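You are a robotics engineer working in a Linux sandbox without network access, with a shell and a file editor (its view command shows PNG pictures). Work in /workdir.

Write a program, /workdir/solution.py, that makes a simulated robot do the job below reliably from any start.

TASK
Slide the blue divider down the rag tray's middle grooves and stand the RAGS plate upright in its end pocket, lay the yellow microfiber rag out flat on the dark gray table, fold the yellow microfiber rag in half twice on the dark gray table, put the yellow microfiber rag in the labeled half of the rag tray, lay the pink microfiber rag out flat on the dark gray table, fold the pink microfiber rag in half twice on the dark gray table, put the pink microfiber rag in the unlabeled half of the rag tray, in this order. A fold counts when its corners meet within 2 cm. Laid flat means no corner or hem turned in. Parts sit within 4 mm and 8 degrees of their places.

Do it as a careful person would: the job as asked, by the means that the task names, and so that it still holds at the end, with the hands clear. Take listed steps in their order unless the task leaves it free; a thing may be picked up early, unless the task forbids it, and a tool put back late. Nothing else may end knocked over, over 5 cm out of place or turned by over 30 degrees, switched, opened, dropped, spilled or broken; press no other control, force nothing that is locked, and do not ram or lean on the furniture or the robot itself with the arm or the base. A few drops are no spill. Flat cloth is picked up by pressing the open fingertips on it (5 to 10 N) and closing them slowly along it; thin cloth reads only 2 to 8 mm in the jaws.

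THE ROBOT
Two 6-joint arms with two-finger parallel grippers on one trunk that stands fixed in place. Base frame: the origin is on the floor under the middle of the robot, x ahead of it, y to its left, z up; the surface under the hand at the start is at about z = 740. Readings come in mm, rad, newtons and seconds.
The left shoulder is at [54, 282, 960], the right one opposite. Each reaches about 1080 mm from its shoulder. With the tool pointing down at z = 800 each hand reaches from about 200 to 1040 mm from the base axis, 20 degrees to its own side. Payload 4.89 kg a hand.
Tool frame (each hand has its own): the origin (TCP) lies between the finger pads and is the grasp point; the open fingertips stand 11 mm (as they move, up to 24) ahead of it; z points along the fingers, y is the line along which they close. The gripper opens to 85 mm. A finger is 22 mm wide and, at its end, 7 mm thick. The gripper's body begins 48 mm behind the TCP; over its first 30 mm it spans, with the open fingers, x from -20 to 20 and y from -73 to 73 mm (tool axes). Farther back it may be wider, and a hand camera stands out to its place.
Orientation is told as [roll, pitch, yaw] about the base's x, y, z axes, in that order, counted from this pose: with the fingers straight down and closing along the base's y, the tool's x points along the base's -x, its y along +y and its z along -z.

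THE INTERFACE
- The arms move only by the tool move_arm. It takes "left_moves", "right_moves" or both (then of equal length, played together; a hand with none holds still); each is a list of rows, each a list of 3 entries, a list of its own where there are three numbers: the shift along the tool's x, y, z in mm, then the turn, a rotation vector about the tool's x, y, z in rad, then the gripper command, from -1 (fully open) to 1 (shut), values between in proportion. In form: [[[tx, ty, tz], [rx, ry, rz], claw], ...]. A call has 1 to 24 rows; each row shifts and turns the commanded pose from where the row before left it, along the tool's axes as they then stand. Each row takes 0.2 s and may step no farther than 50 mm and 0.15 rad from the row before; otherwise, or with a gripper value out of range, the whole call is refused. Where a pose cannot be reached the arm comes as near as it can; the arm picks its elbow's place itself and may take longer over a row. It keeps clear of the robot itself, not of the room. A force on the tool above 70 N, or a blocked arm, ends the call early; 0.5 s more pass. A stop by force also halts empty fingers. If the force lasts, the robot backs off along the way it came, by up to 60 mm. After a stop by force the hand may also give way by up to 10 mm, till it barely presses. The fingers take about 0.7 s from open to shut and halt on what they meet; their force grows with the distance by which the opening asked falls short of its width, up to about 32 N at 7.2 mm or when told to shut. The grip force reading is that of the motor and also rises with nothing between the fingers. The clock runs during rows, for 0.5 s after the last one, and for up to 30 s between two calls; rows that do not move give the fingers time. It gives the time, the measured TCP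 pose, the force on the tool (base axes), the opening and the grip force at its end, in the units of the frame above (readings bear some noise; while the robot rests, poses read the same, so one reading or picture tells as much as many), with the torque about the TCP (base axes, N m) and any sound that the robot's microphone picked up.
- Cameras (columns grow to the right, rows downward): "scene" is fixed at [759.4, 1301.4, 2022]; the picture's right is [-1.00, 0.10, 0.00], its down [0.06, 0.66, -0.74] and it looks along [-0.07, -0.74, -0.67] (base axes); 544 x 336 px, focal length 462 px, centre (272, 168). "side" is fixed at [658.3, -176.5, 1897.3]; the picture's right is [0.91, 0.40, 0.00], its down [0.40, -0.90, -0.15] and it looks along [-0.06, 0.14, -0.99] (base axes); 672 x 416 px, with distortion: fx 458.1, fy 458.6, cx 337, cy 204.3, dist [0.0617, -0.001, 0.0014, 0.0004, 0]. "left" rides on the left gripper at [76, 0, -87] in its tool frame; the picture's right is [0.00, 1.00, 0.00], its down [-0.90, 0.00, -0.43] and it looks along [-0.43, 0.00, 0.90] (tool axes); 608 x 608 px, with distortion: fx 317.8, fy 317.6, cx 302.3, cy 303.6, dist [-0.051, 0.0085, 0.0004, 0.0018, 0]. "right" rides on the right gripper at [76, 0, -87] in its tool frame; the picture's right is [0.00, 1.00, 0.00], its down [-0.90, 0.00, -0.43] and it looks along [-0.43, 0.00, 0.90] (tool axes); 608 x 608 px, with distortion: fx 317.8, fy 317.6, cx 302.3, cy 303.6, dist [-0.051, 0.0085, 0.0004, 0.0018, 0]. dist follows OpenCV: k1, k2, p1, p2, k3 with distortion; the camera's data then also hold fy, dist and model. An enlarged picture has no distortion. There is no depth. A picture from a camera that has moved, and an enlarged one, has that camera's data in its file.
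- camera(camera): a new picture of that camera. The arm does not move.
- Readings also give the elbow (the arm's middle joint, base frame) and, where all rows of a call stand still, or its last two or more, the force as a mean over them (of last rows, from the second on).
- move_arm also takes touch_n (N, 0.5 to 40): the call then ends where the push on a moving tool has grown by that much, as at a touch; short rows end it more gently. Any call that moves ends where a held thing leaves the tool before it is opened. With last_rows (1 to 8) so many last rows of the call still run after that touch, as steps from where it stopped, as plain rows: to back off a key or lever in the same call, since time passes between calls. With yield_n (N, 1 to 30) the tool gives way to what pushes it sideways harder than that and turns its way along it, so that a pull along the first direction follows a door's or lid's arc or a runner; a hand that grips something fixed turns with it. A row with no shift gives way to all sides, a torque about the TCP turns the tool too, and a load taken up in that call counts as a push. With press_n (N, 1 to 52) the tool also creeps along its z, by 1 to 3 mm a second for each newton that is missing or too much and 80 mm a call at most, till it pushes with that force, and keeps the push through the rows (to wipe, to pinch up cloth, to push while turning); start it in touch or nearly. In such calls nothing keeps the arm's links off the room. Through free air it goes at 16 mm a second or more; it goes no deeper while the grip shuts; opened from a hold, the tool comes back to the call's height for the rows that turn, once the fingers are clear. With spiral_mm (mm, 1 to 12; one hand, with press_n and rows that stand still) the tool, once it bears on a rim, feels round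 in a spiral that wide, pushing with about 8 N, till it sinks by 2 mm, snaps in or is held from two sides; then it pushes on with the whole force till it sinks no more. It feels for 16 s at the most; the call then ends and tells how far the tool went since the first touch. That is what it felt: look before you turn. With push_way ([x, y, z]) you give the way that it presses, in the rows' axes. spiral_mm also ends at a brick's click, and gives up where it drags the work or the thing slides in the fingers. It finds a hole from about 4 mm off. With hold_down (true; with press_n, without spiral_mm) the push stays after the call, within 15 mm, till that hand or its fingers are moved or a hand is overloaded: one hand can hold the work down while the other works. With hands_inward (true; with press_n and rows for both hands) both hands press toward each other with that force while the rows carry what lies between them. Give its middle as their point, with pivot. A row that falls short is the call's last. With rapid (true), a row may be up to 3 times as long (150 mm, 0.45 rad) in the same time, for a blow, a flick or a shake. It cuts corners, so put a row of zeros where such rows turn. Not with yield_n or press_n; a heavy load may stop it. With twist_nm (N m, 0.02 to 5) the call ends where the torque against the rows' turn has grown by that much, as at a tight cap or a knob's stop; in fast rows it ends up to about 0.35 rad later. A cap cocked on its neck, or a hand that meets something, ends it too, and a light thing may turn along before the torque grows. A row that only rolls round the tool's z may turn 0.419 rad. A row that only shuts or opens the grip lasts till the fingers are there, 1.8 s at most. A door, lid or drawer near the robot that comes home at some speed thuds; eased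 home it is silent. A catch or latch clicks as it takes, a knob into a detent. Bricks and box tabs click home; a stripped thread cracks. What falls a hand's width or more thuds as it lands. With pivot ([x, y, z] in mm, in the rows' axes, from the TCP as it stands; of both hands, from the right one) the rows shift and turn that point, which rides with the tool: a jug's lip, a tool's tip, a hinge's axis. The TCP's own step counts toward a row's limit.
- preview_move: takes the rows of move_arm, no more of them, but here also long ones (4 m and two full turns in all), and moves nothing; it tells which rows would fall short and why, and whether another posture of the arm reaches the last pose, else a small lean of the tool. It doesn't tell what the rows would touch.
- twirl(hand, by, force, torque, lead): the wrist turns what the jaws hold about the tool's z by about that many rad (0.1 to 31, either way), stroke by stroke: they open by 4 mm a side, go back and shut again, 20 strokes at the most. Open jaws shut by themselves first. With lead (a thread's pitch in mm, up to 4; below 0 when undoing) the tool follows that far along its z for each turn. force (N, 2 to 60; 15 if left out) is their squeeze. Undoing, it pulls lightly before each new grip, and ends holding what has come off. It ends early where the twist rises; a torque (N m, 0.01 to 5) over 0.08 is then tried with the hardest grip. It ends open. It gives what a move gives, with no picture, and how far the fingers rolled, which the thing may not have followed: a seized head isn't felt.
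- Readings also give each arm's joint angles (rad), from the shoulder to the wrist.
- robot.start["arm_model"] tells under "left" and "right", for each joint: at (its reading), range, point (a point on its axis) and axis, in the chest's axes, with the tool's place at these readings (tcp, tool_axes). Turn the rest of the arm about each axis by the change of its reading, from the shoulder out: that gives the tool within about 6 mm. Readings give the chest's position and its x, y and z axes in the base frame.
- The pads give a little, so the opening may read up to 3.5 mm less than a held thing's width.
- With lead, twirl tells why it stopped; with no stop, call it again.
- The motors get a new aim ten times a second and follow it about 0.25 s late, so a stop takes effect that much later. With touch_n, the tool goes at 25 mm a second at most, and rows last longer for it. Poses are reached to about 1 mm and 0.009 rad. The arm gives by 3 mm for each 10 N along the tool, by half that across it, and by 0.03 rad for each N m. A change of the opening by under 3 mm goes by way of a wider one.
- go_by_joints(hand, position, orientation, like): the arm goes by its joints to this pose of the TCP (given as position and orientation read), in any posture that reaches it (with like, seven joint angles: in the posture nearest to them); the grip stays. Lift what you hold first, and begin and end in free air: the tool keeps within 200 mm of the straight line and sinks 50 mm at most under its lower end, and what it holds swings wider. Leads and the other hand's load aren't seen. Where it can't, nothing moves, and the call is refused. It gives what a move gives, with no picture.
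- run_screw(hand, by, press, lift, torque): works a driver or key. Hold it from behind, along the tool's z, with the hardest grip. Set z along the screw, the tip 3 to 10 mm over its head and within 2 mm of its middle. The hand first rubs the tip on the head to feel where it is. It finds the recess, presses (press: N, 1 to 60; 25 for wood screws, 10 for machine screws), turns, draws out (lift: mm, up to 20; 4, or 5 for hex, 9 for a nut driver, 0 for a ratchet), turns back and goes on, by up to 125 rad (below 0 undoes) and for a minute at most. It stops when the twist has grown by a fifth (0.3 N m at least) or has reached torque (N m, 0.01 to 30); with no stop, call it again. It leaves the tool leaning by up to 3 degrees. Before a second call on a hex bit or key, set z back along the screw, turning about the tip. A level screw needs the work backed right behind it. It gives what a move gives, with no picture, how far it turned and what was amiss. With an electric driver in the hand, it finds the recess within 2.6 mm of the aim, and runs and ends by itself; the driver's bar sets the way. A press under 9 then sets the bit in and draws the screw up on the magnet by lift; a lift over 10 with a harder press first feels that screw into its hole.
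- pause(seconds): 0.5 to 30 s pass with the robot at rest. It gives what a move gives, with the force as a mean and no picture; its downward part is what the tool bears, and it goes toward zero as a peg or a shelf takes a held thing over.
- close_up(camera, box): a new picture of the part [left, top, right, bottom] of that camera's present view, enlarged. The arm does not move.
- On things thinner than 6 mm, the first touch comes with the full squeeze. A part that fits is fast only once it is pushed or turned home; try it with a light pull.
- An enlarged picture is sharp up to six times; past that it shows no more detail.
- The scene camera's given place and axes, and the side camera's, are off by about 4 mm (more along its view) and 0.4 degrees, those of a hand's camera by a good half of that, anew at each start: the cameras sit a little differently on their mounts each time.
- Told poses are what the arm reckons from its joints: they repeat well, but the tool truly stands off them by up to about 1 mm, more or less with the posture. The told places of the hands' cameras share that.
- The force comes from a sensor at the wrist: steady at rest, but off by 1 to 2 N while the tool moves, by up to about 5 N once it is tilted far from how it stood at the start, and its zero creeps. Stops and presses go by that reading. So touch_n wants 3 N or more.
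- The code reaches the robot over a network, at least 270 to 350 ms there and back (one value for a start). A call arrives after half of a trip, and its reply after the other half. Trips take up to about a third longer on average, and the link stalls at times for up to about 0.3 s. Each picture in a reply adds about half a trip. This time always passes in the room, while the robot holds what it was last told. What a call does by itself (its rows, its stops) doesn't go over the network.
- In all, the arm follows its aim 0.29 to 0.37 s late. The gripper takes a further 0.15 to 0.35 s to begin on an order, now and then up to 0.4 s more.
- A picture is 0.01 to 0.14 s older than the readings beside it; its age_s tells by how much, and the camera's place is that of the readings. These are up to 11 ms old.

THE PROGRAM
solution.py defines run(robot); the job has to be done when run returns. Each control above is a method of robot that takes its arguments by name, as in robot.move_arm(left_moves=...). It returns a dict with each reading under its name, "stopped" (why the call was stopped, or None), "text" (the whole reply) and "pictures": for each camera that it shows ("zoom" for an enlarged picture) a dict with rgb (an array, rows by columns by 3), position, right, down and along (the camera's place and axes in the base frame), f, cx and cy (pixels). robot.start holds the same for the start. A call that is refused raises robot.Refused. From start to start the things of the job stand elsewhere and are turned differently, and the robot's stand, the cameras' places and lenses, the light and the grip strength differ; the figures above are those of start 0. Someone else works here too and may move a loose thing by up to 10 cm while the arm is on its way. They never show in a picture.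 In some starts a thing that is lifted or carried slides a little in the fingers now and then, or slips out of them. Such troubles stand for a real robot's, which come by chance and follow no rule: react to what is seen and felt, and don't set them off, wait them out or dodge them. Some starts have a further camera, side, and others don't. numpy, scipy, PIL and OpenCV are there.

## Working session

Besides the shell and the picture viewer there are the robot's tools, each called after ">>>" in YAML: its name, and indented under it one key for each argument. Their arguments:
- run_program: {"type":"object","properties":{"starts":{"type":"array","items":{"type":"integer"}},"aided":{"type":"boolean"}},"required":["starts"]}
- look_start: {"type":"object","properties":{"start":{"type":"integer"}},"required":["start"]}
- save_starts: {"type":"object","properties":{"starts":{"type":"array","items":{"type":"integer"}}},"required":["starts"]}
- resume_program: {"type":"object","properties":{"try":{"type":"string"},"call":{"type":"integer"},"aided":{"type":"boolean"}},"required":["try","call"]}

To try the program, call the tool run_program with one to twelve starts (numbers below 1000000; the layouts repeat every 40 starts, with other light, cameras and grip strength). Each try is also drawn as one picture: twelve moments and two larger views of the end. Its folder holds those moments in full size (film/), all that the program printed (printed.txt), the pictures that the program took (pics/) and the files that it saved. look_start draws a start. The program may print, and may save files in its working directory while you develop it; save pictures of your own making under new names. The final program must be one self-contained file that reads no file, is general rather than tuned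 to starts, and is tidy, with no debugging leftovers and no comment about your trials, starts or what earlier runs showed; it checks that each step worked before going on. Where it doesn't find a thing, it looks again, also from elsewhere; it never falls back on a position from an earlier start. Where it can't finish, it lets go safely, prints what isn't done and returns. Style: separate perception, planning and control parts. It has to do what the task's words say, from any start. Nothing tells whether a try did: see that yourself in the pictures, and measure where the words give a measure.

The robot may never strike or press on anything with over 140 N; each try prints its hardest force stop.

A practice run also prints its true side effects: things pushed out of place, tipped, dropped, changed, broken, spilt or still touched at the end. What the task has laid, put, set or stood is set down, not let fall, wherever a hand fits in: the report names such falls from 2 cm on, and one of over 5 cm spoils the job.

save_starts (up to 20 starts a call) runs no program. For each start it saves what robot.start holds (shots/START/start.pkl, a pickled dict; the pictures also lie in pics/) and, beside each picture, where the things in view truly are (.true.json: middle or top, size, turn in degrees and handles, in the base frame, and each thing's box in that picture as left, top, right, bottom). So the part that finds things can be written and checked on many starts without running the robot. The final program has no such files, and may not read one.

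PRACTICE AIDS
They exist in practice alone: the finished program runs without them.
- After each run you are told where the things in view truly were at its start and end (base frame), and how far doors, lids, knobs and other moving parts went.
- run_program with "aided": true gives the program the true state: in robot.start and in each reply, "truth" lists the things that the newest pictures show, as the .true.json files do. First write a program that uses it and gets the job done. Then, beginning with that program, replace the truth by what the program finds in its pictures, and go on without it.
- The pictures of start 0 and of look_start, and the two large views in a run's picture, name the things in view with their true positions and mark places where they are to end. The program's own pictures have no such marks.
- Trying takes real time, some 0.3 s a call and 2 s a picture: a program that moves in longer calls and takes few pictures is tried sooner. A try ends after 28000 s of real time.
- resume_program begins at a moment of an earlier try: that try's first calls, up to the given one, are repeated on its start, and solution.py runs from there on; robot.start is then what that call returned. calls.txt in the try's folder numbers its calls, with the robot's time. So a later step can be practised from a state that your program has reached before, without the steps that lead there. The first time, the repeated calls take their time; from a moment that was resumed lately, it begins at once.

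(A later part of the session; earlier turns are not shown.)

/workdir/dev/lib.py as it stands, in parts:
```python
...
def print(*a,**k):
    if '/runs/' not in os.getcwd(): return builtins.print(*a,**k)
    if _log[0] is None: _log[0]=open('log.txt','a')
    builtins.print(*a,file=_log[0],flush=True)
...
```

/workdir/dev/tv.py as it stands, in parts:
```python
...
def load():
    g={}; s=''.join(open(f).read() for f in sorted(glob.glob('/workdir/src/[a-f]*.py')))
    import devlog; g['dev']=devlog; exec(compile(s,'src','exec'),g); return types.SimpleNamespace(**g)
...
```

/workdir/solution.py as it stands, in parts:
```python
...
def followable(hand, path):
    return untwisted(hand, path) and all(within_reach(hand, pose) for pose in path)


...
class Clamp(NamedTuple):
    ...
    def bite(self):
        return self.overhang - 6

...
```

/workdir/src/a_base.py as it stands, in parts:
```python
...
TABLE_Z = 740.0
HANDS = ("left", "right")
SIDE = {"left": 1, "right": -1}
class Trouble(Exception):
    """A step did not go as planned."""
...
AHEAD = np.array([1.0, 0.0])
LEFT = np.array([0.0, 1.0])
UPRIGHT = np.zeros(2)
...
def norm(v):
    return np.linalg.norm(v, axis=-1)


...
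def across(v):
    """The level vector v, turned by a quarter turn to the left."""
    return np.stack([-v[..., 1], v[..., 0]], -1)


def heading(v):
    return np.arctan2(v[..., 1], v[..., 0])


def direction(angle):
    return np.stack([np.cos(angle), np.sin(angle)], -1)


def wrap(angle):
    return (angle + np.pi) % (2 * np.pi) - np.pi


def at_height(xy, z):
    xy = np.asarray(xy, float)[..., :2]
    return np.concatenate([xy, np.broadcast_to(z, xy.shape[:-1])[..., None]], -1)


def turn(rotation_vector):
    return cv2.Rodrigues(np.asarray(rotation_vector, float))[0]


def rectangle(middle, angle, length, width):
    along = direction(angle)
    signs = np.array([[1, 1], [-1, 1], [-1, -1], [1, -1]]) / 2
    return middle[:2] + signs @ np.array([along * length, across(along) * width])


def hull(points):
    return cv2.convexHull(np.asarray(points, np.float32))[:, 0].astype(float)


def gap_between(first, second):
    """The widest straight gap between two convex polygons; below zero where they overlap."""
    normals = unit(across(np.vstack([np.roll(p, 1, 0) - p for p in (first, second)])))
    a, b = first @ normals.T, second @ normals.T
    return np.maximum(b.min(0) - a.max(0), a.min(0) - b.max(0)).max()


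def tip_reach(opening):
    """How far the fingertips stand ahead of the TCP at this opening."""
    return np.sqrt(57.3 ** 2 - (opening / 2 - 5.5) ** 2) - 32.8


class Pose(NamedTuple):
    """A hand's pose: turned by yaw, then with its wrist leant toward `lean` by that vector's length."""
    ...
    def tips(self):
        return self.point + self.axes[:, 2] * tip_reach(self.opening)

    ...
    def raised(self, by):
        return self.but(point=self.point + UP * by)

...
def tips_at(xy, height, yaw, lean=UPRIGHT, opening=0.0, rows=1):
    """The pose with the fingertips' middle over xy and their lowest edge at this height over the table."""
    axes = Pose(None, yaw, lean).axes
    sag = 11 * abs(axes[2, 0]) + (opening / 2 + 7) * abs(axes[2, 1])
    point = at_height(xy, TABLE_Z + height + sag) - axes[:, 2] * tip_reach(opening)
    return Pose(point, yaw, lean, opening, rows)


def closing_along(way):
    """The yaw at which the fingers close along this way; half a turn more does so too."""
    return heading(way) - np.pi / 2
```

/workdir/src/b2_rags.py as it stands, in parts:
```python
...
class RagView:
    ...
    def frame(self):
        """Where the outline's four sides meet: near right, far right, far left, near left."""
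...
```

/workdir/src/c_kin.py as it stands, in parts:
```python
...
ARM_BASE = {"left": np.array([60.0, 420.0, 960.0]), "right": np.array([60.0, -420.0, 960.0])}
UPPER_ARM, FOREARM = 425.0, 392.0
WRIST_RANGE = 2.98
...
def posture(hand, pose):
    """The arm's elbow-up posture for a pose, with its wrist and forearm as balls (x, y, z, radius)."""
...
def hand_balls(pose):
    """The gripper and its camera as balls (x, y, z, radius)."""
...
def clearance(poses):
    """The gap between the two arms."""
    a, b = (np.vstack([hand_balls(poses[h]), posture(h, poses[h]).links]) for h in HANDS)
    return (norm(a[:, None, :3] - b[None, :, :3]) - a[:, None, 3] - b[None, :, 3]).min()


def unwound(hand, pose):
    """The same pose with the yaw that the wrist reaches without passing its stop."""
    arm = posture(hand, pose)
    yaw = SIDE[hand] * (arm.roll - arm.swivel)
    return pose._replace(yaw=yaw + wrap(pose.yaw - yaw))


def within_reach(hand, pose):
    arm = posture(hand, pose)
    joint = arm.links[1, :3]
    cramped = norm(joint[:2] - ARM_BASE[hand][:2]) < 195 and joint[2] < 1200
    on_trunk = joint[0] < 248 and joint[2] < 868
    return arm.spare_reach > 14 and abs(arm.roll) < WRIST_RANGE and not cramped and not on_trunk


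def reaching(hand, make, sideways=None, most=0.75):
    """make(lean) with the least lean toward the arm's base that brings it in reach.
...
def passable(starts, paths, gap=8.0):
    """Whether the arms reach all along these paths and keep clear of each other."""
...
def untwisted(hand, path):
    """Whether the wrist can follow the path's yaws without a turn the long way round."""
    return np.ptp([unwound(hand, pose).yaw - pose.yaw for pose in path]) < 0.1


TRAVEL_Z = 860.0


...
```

View /workdir/v/a.png

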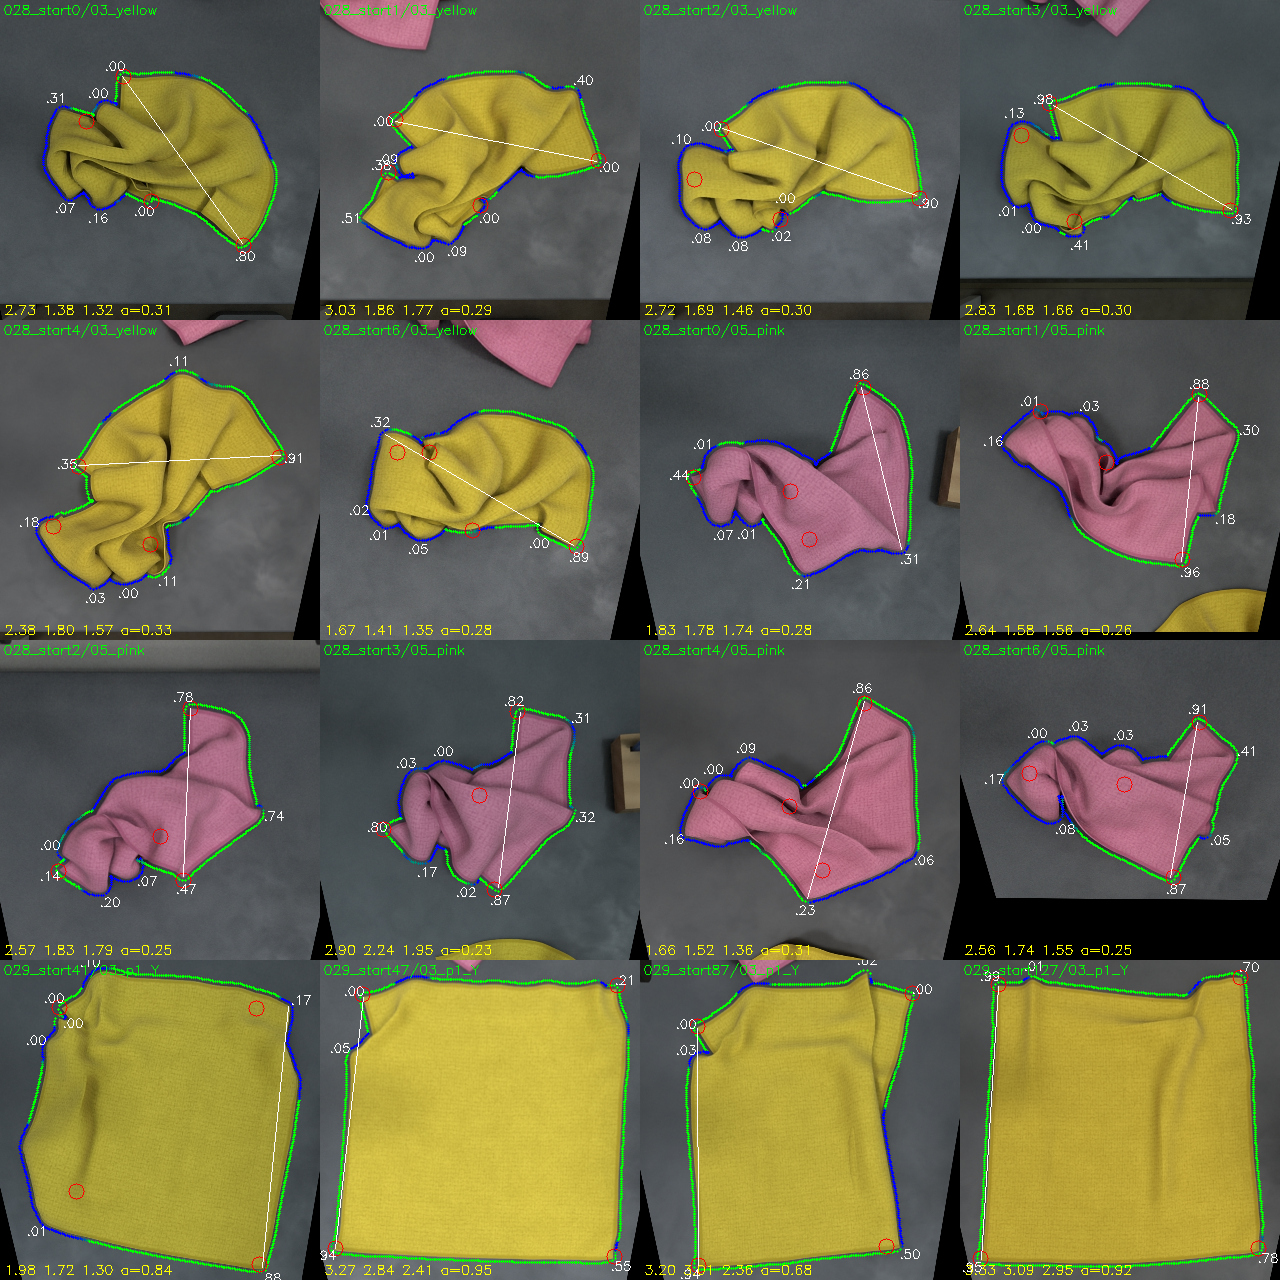

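```bash
cd /workdir; cp -r src tmp/src_029; python3 - <<'E'
import re
def sub(f,a,b):
    s=open(f).read(); assert a in s,(f,a); open(f,'w').write(s.replace(a,b,1))
sub('src/c_kin.py','''    joint = arm.links[1, :3]
    cramped = norm(joint[:2] - ARM_BASE[hand][:2]) < 195 and joint[2] < 1200
    on_trunk = joint[0] < 248 and joint[2] < 868
    return arm.spare_reach > 14 and abs(arm.roll) < WRIST_RANGE and not cramped and not on_trunk
''','''    wrist, joint = arm.links[:2, :3]
    cramped = (UPPER_ARM + FOREARM - arm.spare_reach < (160 if joint[2] > 905 else 178)
               or norm(wrist[:2] - ARM_BASE[hand][:2]) < 170)
    on_trunk = arm.links[1:4, 0].min() < 235 and joint[2] < 865
    return arm.spare_reach > 14 and abs(arm.roll) < WRIST_RANGE and not cramped and not on_trunk


def clear_of(blocks, hand, pose):
    balls = np.vstack([hand_balls(pose), posture(hand, pose).links])
    return all((block.distance(balls[:, :3]) > balls[:, 3]).all() for block in blocks)
''')
sub('src/c_kin.py','''TRAVEL_Z = 860.0
''','''def followable(hand, path, blocks=()):
    return untwisted(hand, path) and all(within_reach(hand, pose) and clear_of(blocks, hand, pose) for pose in path)


TRAVEL_Z = 860.0
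''')
sub('src/a_base.py','''def hull(points):''','''def turned(v, angle):
    return v * np.cos(angle) + across(v) * np.sin(angle)


def hull(points):''')
sub('src/a_base.py','''def tip_reach(opening):''','''class Block(NamedTuple):
    """A box that stands on the table, with its length along `angle`."""
    middle: np.ndarray
    angle: float
    size: np.ndarray

    @property
    def outline(self):
        return rectangle(self.middle, self.angle, *self.size[:2])

    def world(self, points):
        """Points given along, across and above the box's middle on the table, in the base frame."""
        points = np.asarray(points, float)
        return at_height(self.middle + turned(points[..., :2], self.angle), TABLE_Z + points[..., 2])

    def distance(self, points):
        local = at_height(abs(turned(points[..., :2] - self.middle, -self.angle)), points[..., 2] - TABLE_Z)
        return norm(np.maximum(local - self.size * [0.5, 0.5, 1], 0))


def tip_reach(opening):''')
E
cat > src/d1_cloth_plan.py <<'E'


# ---------------------------------------------------------------- planning: gripping cloth

OVERHANG = 35.0
SIDE_BITE = 24.0


def held_at(hand, xy, height, yaw, lean=UPRIGHT, opening=0.0, rows=1):
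    return reaching(hand, lambda more: tips_at(xy, height, yaw, lean + more, opening, rows))


def standing_at(hand, xy, yaw, opening, splay=0.0):
    """Open fingertips that stand level just over the table; the wrist leans only across their closing line."""
    sideways = direction(yaw)
    lean = reaching(hand, lambda more: tips_at(xy, 70, yaw, sideways * splay + more, opening), sideways).lean
    return tips_at(xy, 6, yaw, lean, opening)


def lower_tip_at(xy, height, yaw, way, slant, opening=0.0, rows=1):
    """The wrist leans toward `way`; the finger on that side has its pad's end over xy, at this height."""
    pose = Pose(np.zeros(3), yaw, way * slant, opening, rows)
    middle = at_height(xy - way * opening / 2 * np.cos(slant), TABLE_Z + height + opening / 2 * np.sin(slant))
    return pose._replace(point=middle - pose.tips)


def both_ways(way):
    """The two yaws at which the fingers close along this way, the smaller first."""
    return sorted(wrap(closing_along(way) + np.array([0, np.pi])), key=abs)


class Pinch(NamedTuple):
    """Open fingertips set down round `start` and shut along the table to meet at `end`."""
    start: np.ndarray
    end: np.ndarray
    yaw: float
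    lean: np.ndarray
    opening: float

    def pose(self, height, shut=0.0, rows=1):
        xy = self.start + (self.end - self.start) * shut
        return tips_at(xy, height, self.yaw, self.lean, self.opening * (1 - shut), rows)


def plan_pinch(hand, start, end, yaw, opening, splay=0.0):
    return Pinch(start, end, yaw, standing_at(hand, start, yaw, opening, splay).lean, opening)


class Clamp(NamedTuple):
    """Cloth that juts out over the table's edge is taken from below and above, which leaves no crease.

    The fingers come in along `inward` and meet at `tips`, by `bite` within the hem."""
    tips: np.ndarray
    inward: np.ndarray
    bite: float
    yaw: float
    slant: float

    @property
    def outward_after(self):
        """Where the clamped hem faces once the cloth is turned over away from the robot."""
        return self.inward * [1, -1]

    def path(self, layers):
        """The lower finger comes in deep, then rises with the drooping cloth on its pad."""
        def pose(out, height, opening, rows=1):
            shy = AHEAD * abs(self.inward[1]) * np.clip(-height / 4, 0, 8)
            return lower_tip_at(self.tips - self.inward * out - shy, height, self.yaw, -self.inward, self.slant,
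                                opening, rows)

        out, under = self.bite * (1 - np.sin(self.slant)), -self.bite * np.cos(self.slant)
        wide = 80 if layers == 1 or self.inward[0] > 0.5 else 62
        return [pose(self.bite + 18, 60, wide), pose(self.bite + 18, under - 27, wide), pose(3, under - 27, wide),
                pose(out, under, wide - 10, 3), pose(0, 1, 36, 4), pose(0, 1, 2 + 2 * layers, 5), pose(0, 1, 0, 2)]

    def holding(self, xy, height, share, slant, rows=1):
        """The shut hand, with the clamped end turned over by this share of half a turn."""
        way = -self.inward * [1 - 2 * share, 1]
        return lower_tip_at(xy, height, self.yaw - 2 * heading(self.inward) * share, way, slant, 0.0, rows)

    def let_go(self, xy, height, slant):
        """From where the end is held, turned over: the outer finger draws away from under it, and it sinks flat."""
        way, wide = self.outward_after, self.bite + 12
        return [lower_tip_at(xy + way * out, height + up, self.yaw - 2 * heading(self.inward), way, slant, opening, rows)
                for out, up, opening, rows in ((8, 0, 12, 2), (wide - 2, 0, wide, 4), (wide - 2, 0, wide, 1),
                                               (wide - 2, 60, wide, 1))]

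    def lift(self, length):
        """Peels the cloth off the table till this length of it hangs from the fingers."""
        return [lower_tip_at(self.tips + self.inward * 0.6 * length * (1 - np.cos(t)), 4 + length * np.sin(t),
                             self.yaw, -self.inward, self.slant * (1 - t / (np.pi / 2)))
                for t in np.linspace(0, np.pi / 2, 5)[1:]]


def side_clamp(hand, hem_y, front):
    """Where a hand takes an overhang from its own side: the tips, their way in and their bite."""
    return np.array([front - 17, hem_y - SIDE[hand] * SIDE_BITE]), -SIDE[hand] * LEFT, SIDE_BITE


def plan_clamp(hand, grip, layers, blocks, then):
    """The most level clamp at this grip that the arm can follow through; then(clamp, ease) gives the paths after it.

    Returns the clamp and those paths."""
    most = 0.7 + 0.2 * abs(grip[1][1])
    for ease in np.arange(0, 0.75, 0.1):
        for yaw, slant in itertools.product(both_ways(grip[1]), np.arange(most, 0.45, -0.05)):
            clamp = Clamp(*grip, yaw, slant)
            if slant > most - 0.12 - ease and followable(hand, clamp.path(layers), blocks):
                paths = then(clamp, ease)
                if followable(hand, clamp.path(layers)[-1:] + sum(paths, []), blocks):
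                    return clamp, paths
    raise Trouble("the table's edge is out of reach")


def slide_path(hand, places, swing, line):
    """Open fingertips, set down along this line, shift the cloth to the second place, turn it and shift it on."""
    start, pivot, goal = places
    stops = ([(xy, 0) for xy in np.linspace(start, pivot, 3)]
             + [(pivot, twist) for twist in np.linspace(0, swing, 2 + int(abs(swing) / 0.4))[1:]] + [(goal, swing)])
    paths = [[standing_at(hand, xy, yaw + twist, 84) for xy, twist in stops] for yaw in both_ways(line)]
    return min((path for path in paths if followable(hand, path)), default=None,
               key=lambda path: abs(path[0].yaw + path[-1].yaw))
E
cat > src/d2_fold_plan.py <<'E'


# ---------------------------------------------------------------- planning: spreading, folding and stowing

HANG = (50.0, 320.0)
DRAW = ((-40.0, 305.0), (-40.0, 225.0), (100.0, 115.0), (195.0, 40.0))


def work_spot(table, tray, holder):
    """The middle of the nearest free place at the table's front edge, with room for the right hand beside it."""
    def room(y):
        zones = ((tray, 290), (holder, 230))
        return min(gap_between(rectangle(np.array([table.front + 150, y + (165 - right) / 2]), 0, 330, 165 + right),
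                               block.outline) for block, right in zones)

    last = min(table.left - 175, 350)
    return np.array([table.front + 175, next((y for y in np.arange(60, last, 10) if room(y) > 0), last)])


def pinched_spread(hand, front, y, yaw):
    """A rag hangs by pinched corners, is lowered before the table and is drawn over its edge, which smooths it."""
    return [held_at(hand, [front + x, y], height, yaw) for x, height in (HANG, *DRAW, (272, 8))]


def clamped_spread(clamp, front, y, ease):
    """The same with clamped corners, and the way to let go of them."""
    end, slant = np.array([front + 287, y]), 0.7 - ease
    turns = ((0.5, 1.1), (0.5, 1.1), (0.55, 1.1), (0.7, 0.95 - ease / 2), (0.9, slant + 0.05))
    path = [clamp.holding(np.array([front + x, y]), height, *how) for (x, height), how in zip((HANG, *DRAW), turns)]
    return [path + [clamp.holding(end, 12, 1, slant)], clamp.let_go(end, 12, slant)]


def plan_corner_pinches(side, front, y):
    """For each hand a pinch on one corner of the side, and the yaw at which the rag then hangs untwisted."""
    swing = wrap(np.pi / 2 - heading(side.chord))
    options = {h: [] for h in HANDS}
    for hand, corner in (("right", side.first), ("left", side.second)):
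        twist = swing + wrap(heading(np.array([-1, -SIDE[hand]])) - heading(corner.inward) - swing)
        start = corner.point + corner.inward * 22
        for yaw, splay in itertools.product(both_ways(corner.inward), (0.0, 0.25, 0.5)):
            outward = np.sign(direction(yaw) @ side.chord) * SIDE[hand]
            pinch = plan_pinch(hand, start, start + corner.inward * 25, yaw, 50, splay * outward)
            if followable(hand, [pinch.pose(5), pinch.pose(70, 1),
                                 *pinched_spread(hand, front, y + SIDE[hand] * 110, yaw + twist)]):
                options[hand].append((pinch, yaw + twist))
    for pair in sorted(itertools.product(*options.values()), key=lambda p: sum(norm(pinch.lean) for pinch, _ in p)):
        plan = dict(zip(HANDS, pair))
        paths = {h: [pinch.pose(5), pinch.pose(5, 1), pinch.pose(80, 1),
                     pinched_spread(h, front, y + SIDE[h] * 85, yaw)[0]] for h, (pinch, yaw) in plan.items()}
        first = {h: unwound(h, paths[h][0]) for h in HANDS}
        if clearance(first) > 12 and passable(first, paths):
            return plan
    return None


def fold_paths(clamp, end, layers, ease):
    """The arc that turns the clamped end over and lays it at `end`, and the way to let go there."""
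    height, radius = 9 + 4 * layers, (end[0] - clamp.tips[0]) / 2
    last = (0.7 if clamp.inward[0] < 0.5 else 0.3) - ease
    arc = []
    for share in np.linspace(0, 1, 9)[1:]:
        rise = np.sin(share * np.pi)
        xy = clamp.tips + (end - clamp.tips) * (1 - np.cos(share * np.pi)) / 2 + clamp.inward * [0, 3 * rise]
        slant = np.interp(share, [0, 0.5, 1], [clamp.slant, clamp.slant + 0.1 - ease / 2, last])
        arc.append(clamp.holding(xy, height * share + 0.72 * radius * rise, share, slant))
    return [arc, clamp.let_go(end, height, last)]


def stow_paths(hand, clamp, middle, way, diagonal):
    """Lifts a folded rag by a corner, carries it and lays it along a diagonal of its half of the tray."""
    end, hang = middle + way * (diagonal / 2 - clamp.bite - 5), diagonal - clamp.bite
    yaw = clamp.yaw + wrap(heading(way) - heading(-clamp.inward))

    def pose(back, height, slant=0.0, opening=0.0, rows=1):
        return held_at(hand, end - way * back, height, yaw, way * slant, opening, rows)

    lift = clamp.lift(hang)
    return [lift + [lift[-1].raised(85), pose(hang - 10, hang + 85), pose(hang - 10, hang + 15)],
            [pose(hang - 35, hang - 2), pose(0.55 * hang, 0.72 * hang, 0.15), pose(0.22 * hang, 0.38 * hang, 0.2),
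             pose(0, 19, 0.2)],
            [pose(0, 19, 0.2, 18, 3), pose(0, 19, 0.2, 18), pose(-2, 64, 0.15, 18, 5), pose(-2, 115, 0, 18)]]
E
cat > tmp/feas.py <<'E'
import sys; sys.path.insert(0,'/workdir/dev'); from tv import *
import time
def scene(n):
    T={t['name']:t for t in pickle.load(open(f'/workdir/shots/{n}/truth.pkl','rb'))}; tab=T['dark gray table']['top']
    table=types.SimpleNamespace(front=tab[0]-289,left=tab[1]+605); dv=T['tray divider']; tr=T['rag tray']
    return table,L.Block(np.array(tr['centre'][:2]),np.radians(tr['yaw']),np.array([196,393,50.])),L.Block((np.array(dv['centre'])+T['label plate']['centre'])[:2]/2,np.radians(dv['yaw']),np.array([210,75,28.]))
if __name__=='__main__':
  for n in range(20):
    table,tray,holder=scene(n); spot=L.work_spot(table,tray,holder); f=table.front; out=[]; t0=time.time()
    for kind,w in(('spread',147),('fold',147),('fold2',73)):
        for h in L.HANDS:
            g=L.side_clamp(h,spot[1]+L.SIDE[h]*w,f)
            try:
                c,P=L.plan_clamp(h,g,1,[tray,holder],(lambda c,e:L.clamped_spread(c,f,g[0][1],e)) if kind=='spread' else (lambda c,e:L.fold_paths(c,np.array([f+240,g[0][1]]),1,e)))
                out.append(f'{c.yaw:+.0f}/{c.slant:.2f}/{L.norm(P[0][-1].lean):.1f}')
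            except L.Trouble: out.append('---')
    print(n,round(f),round(table.left),round(spot[1]),*out,round(time.time()-t0,1))
E
python3 tmp/feas.py
```

```text
0 411 600 230 +0/0.90/0.7 -3/0.90/0.7 +0/0.90/0.7 -3/0.90/0.7 +0/0.90/0.7 -3/0.90/0.7 0.2
1 411 500 60 --- -3/0.70/0.6 --- -3/0.70/0.6 --- -3/0.90/0.7 2.3
2 411 600 110 +0/0.90/0.7 -3/0.90/0.7 +0/0.90/0.7 -3/0.90/0.7 --- -3/0.90/0.7 0.8
3 511 550 60 --- -3/0.65/0.5 --- -3/0.65/0.5 --- -3/0.90/0.7 2.5
4 461 600 270 +0/0.90/0.7 -3/0.90/0.7 +0/0.90/0.7 -3/0.90/0.7 +0/0.90/0.7 -3/0.90/0.7 0.1
5 411 450 70 +0/0.90/0.7 -3/0.75/0.6 +0/0.90/0.7 -3/0.75/0.6 --- -3/0.90/0.7 0.7
6 561 550 260 +0/0.90/0.7 -3/0.90/0.7 +0/0.90/0.7 -3/0.90/0.7 +0/0.90/0.7 -3/0.90/0.7 0.1
7 361 650 90 --- -3/0.90/0.7 --- -3/0.90/0.7 --- -3/0.90/0.7 1.0
8 511 550 320 +0/0.90/0.7 -3/0.90/0.7 +0/0.90/0.7 -3/0.90/0.7 +0/0.90/0.7 -3/0.90/0.7 0.1
9 361 550 210 +0/0.90/0.7 -3/0.90/0.7 +0/0.90/0.7 -3/0.90/0.7 --- -3/0.90/0.7 0.4
10 561 500 120 +0/0.90/0.7 -3/0.90/0.7 +0/0.90/0.7 -3/0.90/0.7 --- -3/0.90/0.7 0.9
11 361 550 60 --- -3/0.75/0.6 --- -3/0.75/0.6 -3/0.50/0.4 -3/0.90/0.7 1.1
12 411 650 150 +0/0.90/0.7 -3/0.90/0.7 +0/0.90/0.7 -3/0.90/0.7 +0/0.90/0.7 -3/0.90/0.7 0.1
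13 511 500 190 +0/0.90/0.7 -3/0.90/0.7 +0/0.90/0.7 -3/0.90/0.7 +0/0.90/0.7 -3/0.90/0.7 0.1
14 411 500 210 +0/0.90/0.7 -3/0.90/0.7 +0/0.90/0.7 -3/0.90/0.7 +0/0.90/0.7 -3/0.90/0.7 0.1
15 461 600 150 +0/0.90/0.7 -3/0.90/0.7 +0/0.90/0.7 -3/0.90/0.7 +0/0.90/0.7 -3/0.90/0.7 0.1
16 461 500 200 +0/0.90/0.7 -3/0.90/0.7 +0/0.90/0.7 -3/0.90/0.7 +0/0.90/0.7 -3/0.90/0.7 0.1
17 511 450 150 +0/0.90/0.7 -3/0.90/0.7 +0/0.90/0.7 -3/0.90/0.7 --- -3/0.90/0.7 1.4
18 461 650 350 +0/0.90/0.7 -3/0.90/0.7 +0/0.90/0.7 -3/0.90/0.7 +0/0.90/0.7 -3/0.90/0.7 0.1
19 411 550 330 +0/0.90/0.7 -3/0.90/0.7 +0/0.90/0.7 -3/0.90/0.7 +0/0.90/0.7 -3/0.90/0.7 0.2
```

```bash
cd /workdir; cat > tmp/feas2.py <<'E'
import sys; sys.path.insert(0,'/workdir/tmp'); from feas import *
f=411;h='left'
for y in(60,150,250):
  g=L.side_clamp(h,y+147,f); c=L.Clamp(*g,0.,.9); print(y)
  for p in c.path(1)[:2]+sum(L.fold_paths(c,np.array([f+240,g[0][1]]),1,0),[])[1:9:2]+L.clamped_spread(c,f,g[0][1],0)[0]:
    a=L.posture(h,p); print('  ',np.round(p.point),f'yaw {p.yaw:.2f} lean {L.norm(p.lean):.2f} sw {a.swivel:.2f} roll {a.roll:.2f} span {817-a.spare_reach:.0f} jz {a.links[1,2]:.0f}',L.within_reach(h,p))
E
python3 tmp/feas2.py
```

```text
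60
   [394. 210. 839.] yaw 0.00 lean 0.90 sw -0.35 roll -0.53 span 226 jz 1030 True
   [386. 210. 737.] yaw 0.00 lean 0.90 sw -0.36 roll -0.55 span 209 jz 929 True
   [432. 201. 823.] yaw 0.79 lean 0.95 sw -0.31 roll 0.29 span 259 jz 1003 True
   [522. 200. 852.] yaw 1.57 lean 1.00 sw -0.26 roll 1.11 span 355 jz 1020 True
   [613. 199. 831.] yaw 2.36 lean 0.85 sw -0.17 roll 2.10 span 443 jz 1010 True
   [651. 199. 772.] yaw 3.14 lean 0.70 sw -0.12 roll 2.99 span 480 jz 966 False
   [ 461.  205. 1071.] yaw 1.57 lean 1.10 sw -0.34 roll 0.91 span 403 jz 1236 True
   [ 371.  205. 1056.] yaw 1.57 lean 1.10 sw -0.45 roll 0.76 span 339 jz 1230 True
   [371. 205. 976.] yaw 1.73 lean 1.10 sw -0.45 roll 0.92 span 279 jz 1150 True
   [511. 203. 869.] yaw 2.20 lean 0.95 sw -0.26 roll 1.78 span 347 jz 1043 True
   [606. 200. 798.] yaw 2.83 lean 0.75 sw -0.15 roll 2.63 span 434 jz 988 True
   [698. 199. 771.] yaw 3.14 lean 0.70 sw -0.11 roll 3.00 span 528 jz 965 False
150
   [394. 300. 839.] yaw 0.00 lean 0.90 sw -0.61 roll -0.84 span 249 jz 1048 True
   [386. 300. 737.] yaw 0.00 lean 0.90 sw -0.62 roll -0.86 span 225 jz 947 True
   [432. 291. 823.] yaw 0.79 lean 0.95 sw -0.54 roll -0.02 span 279 jz 1022 True
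   [522. 290. 852.] yaw 1.57 lean 1.00 sw -0.45 roll 0.84 span 374 jz 1039 True
   [613. 289. 831.] yaw 2.36 lean 0.85 sw -0.34 roll 1.87 span 451 jz 1026 True
   [651. 289. 772.] yaw 3.14 lean 0.70 sw -0.27 roll 2.79 span 479 jz 979 True
   [ 461.  295. 1071.] yaw 1.57 lean 1.10 sw -0.55 roll 0.63 span 433 jz 1253 True
   [ 371.  295. 1056.] yaw 1.57 lean 1.10 sw -0.71 roll 0.49 span 368 jz 1245 True
   [371. 295. 976.] yaw 1.73 lean 1.10 sw -0.71 roll 0.64 span 310 jz 1165 True
   [511. 293. 869.] yaw 2.20 lean 0.95 sw -0.45 roll 1.50 span 365 jz 1062 True
   [606. 290. 798.] yaw 2.83 lean 0.75 sw -0.31 roll 2.41 span 436 jz 1002 True
   [698. 289. 771.] yaw 3.14 lean 0.70 sw -0.25 roll 2.82 span 527 jz 976 True
250
   [394. 400. 839.] yaw 0.00 lean 0.90 sw -0.84 roll -1.06 span 294 jz 1058 True
   [386. 400. 737.] yaw 0.00 lean 0.90 sw -0.85 roll -1.07 span 270 jz 957 True
   [432. 391. 823.] yaw 0.79 lean 0.95 sw -0.76 roll -0.23 span 321 jz 1033 True
   [522. 390. 852.] yaw 1.57 lean 1.00 sw -0.63 roll 0.63 span 412 jz 1051 True
   [613. 389. 831.] yaw 2.36 lean 0.85 sw -0.50 roll 1.66 span 477 jz 1039 True
   [651. 389. 772.] yaw 3.14 lean 0.70 sw -0.43 roll 2.60 span 495 jz 990 True
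   [ 461.  395. 1071.] yaw 1.57 lean 1.10 sw -0.75 roll 0.45 span 472 jz 1261 True
   [ 371.  395. 1056.] yaw 1.57 lean 1.10 sw -0.93 roll 0.33 span 407 jz 1250 True
   [371. 395. 976.] yaw 1.73 lean 1.10 sw -0.93 roll 0.49 span 354 jz 1170 True
   [511. 393. 869.] yaw 2.20 lean 0.95 sw -0.64 roll 1.29 span 403 jz 1074 True
   [606. 390. 798.] yaw 2.83 lean 0.75 sw -0.48 roll 2.21 span 458 jz 1014 True
   [698. 389. 771.] yaw 3.14 lean 0.70 sw -0.40 roll 2.64 span 542 jz 987 True
```

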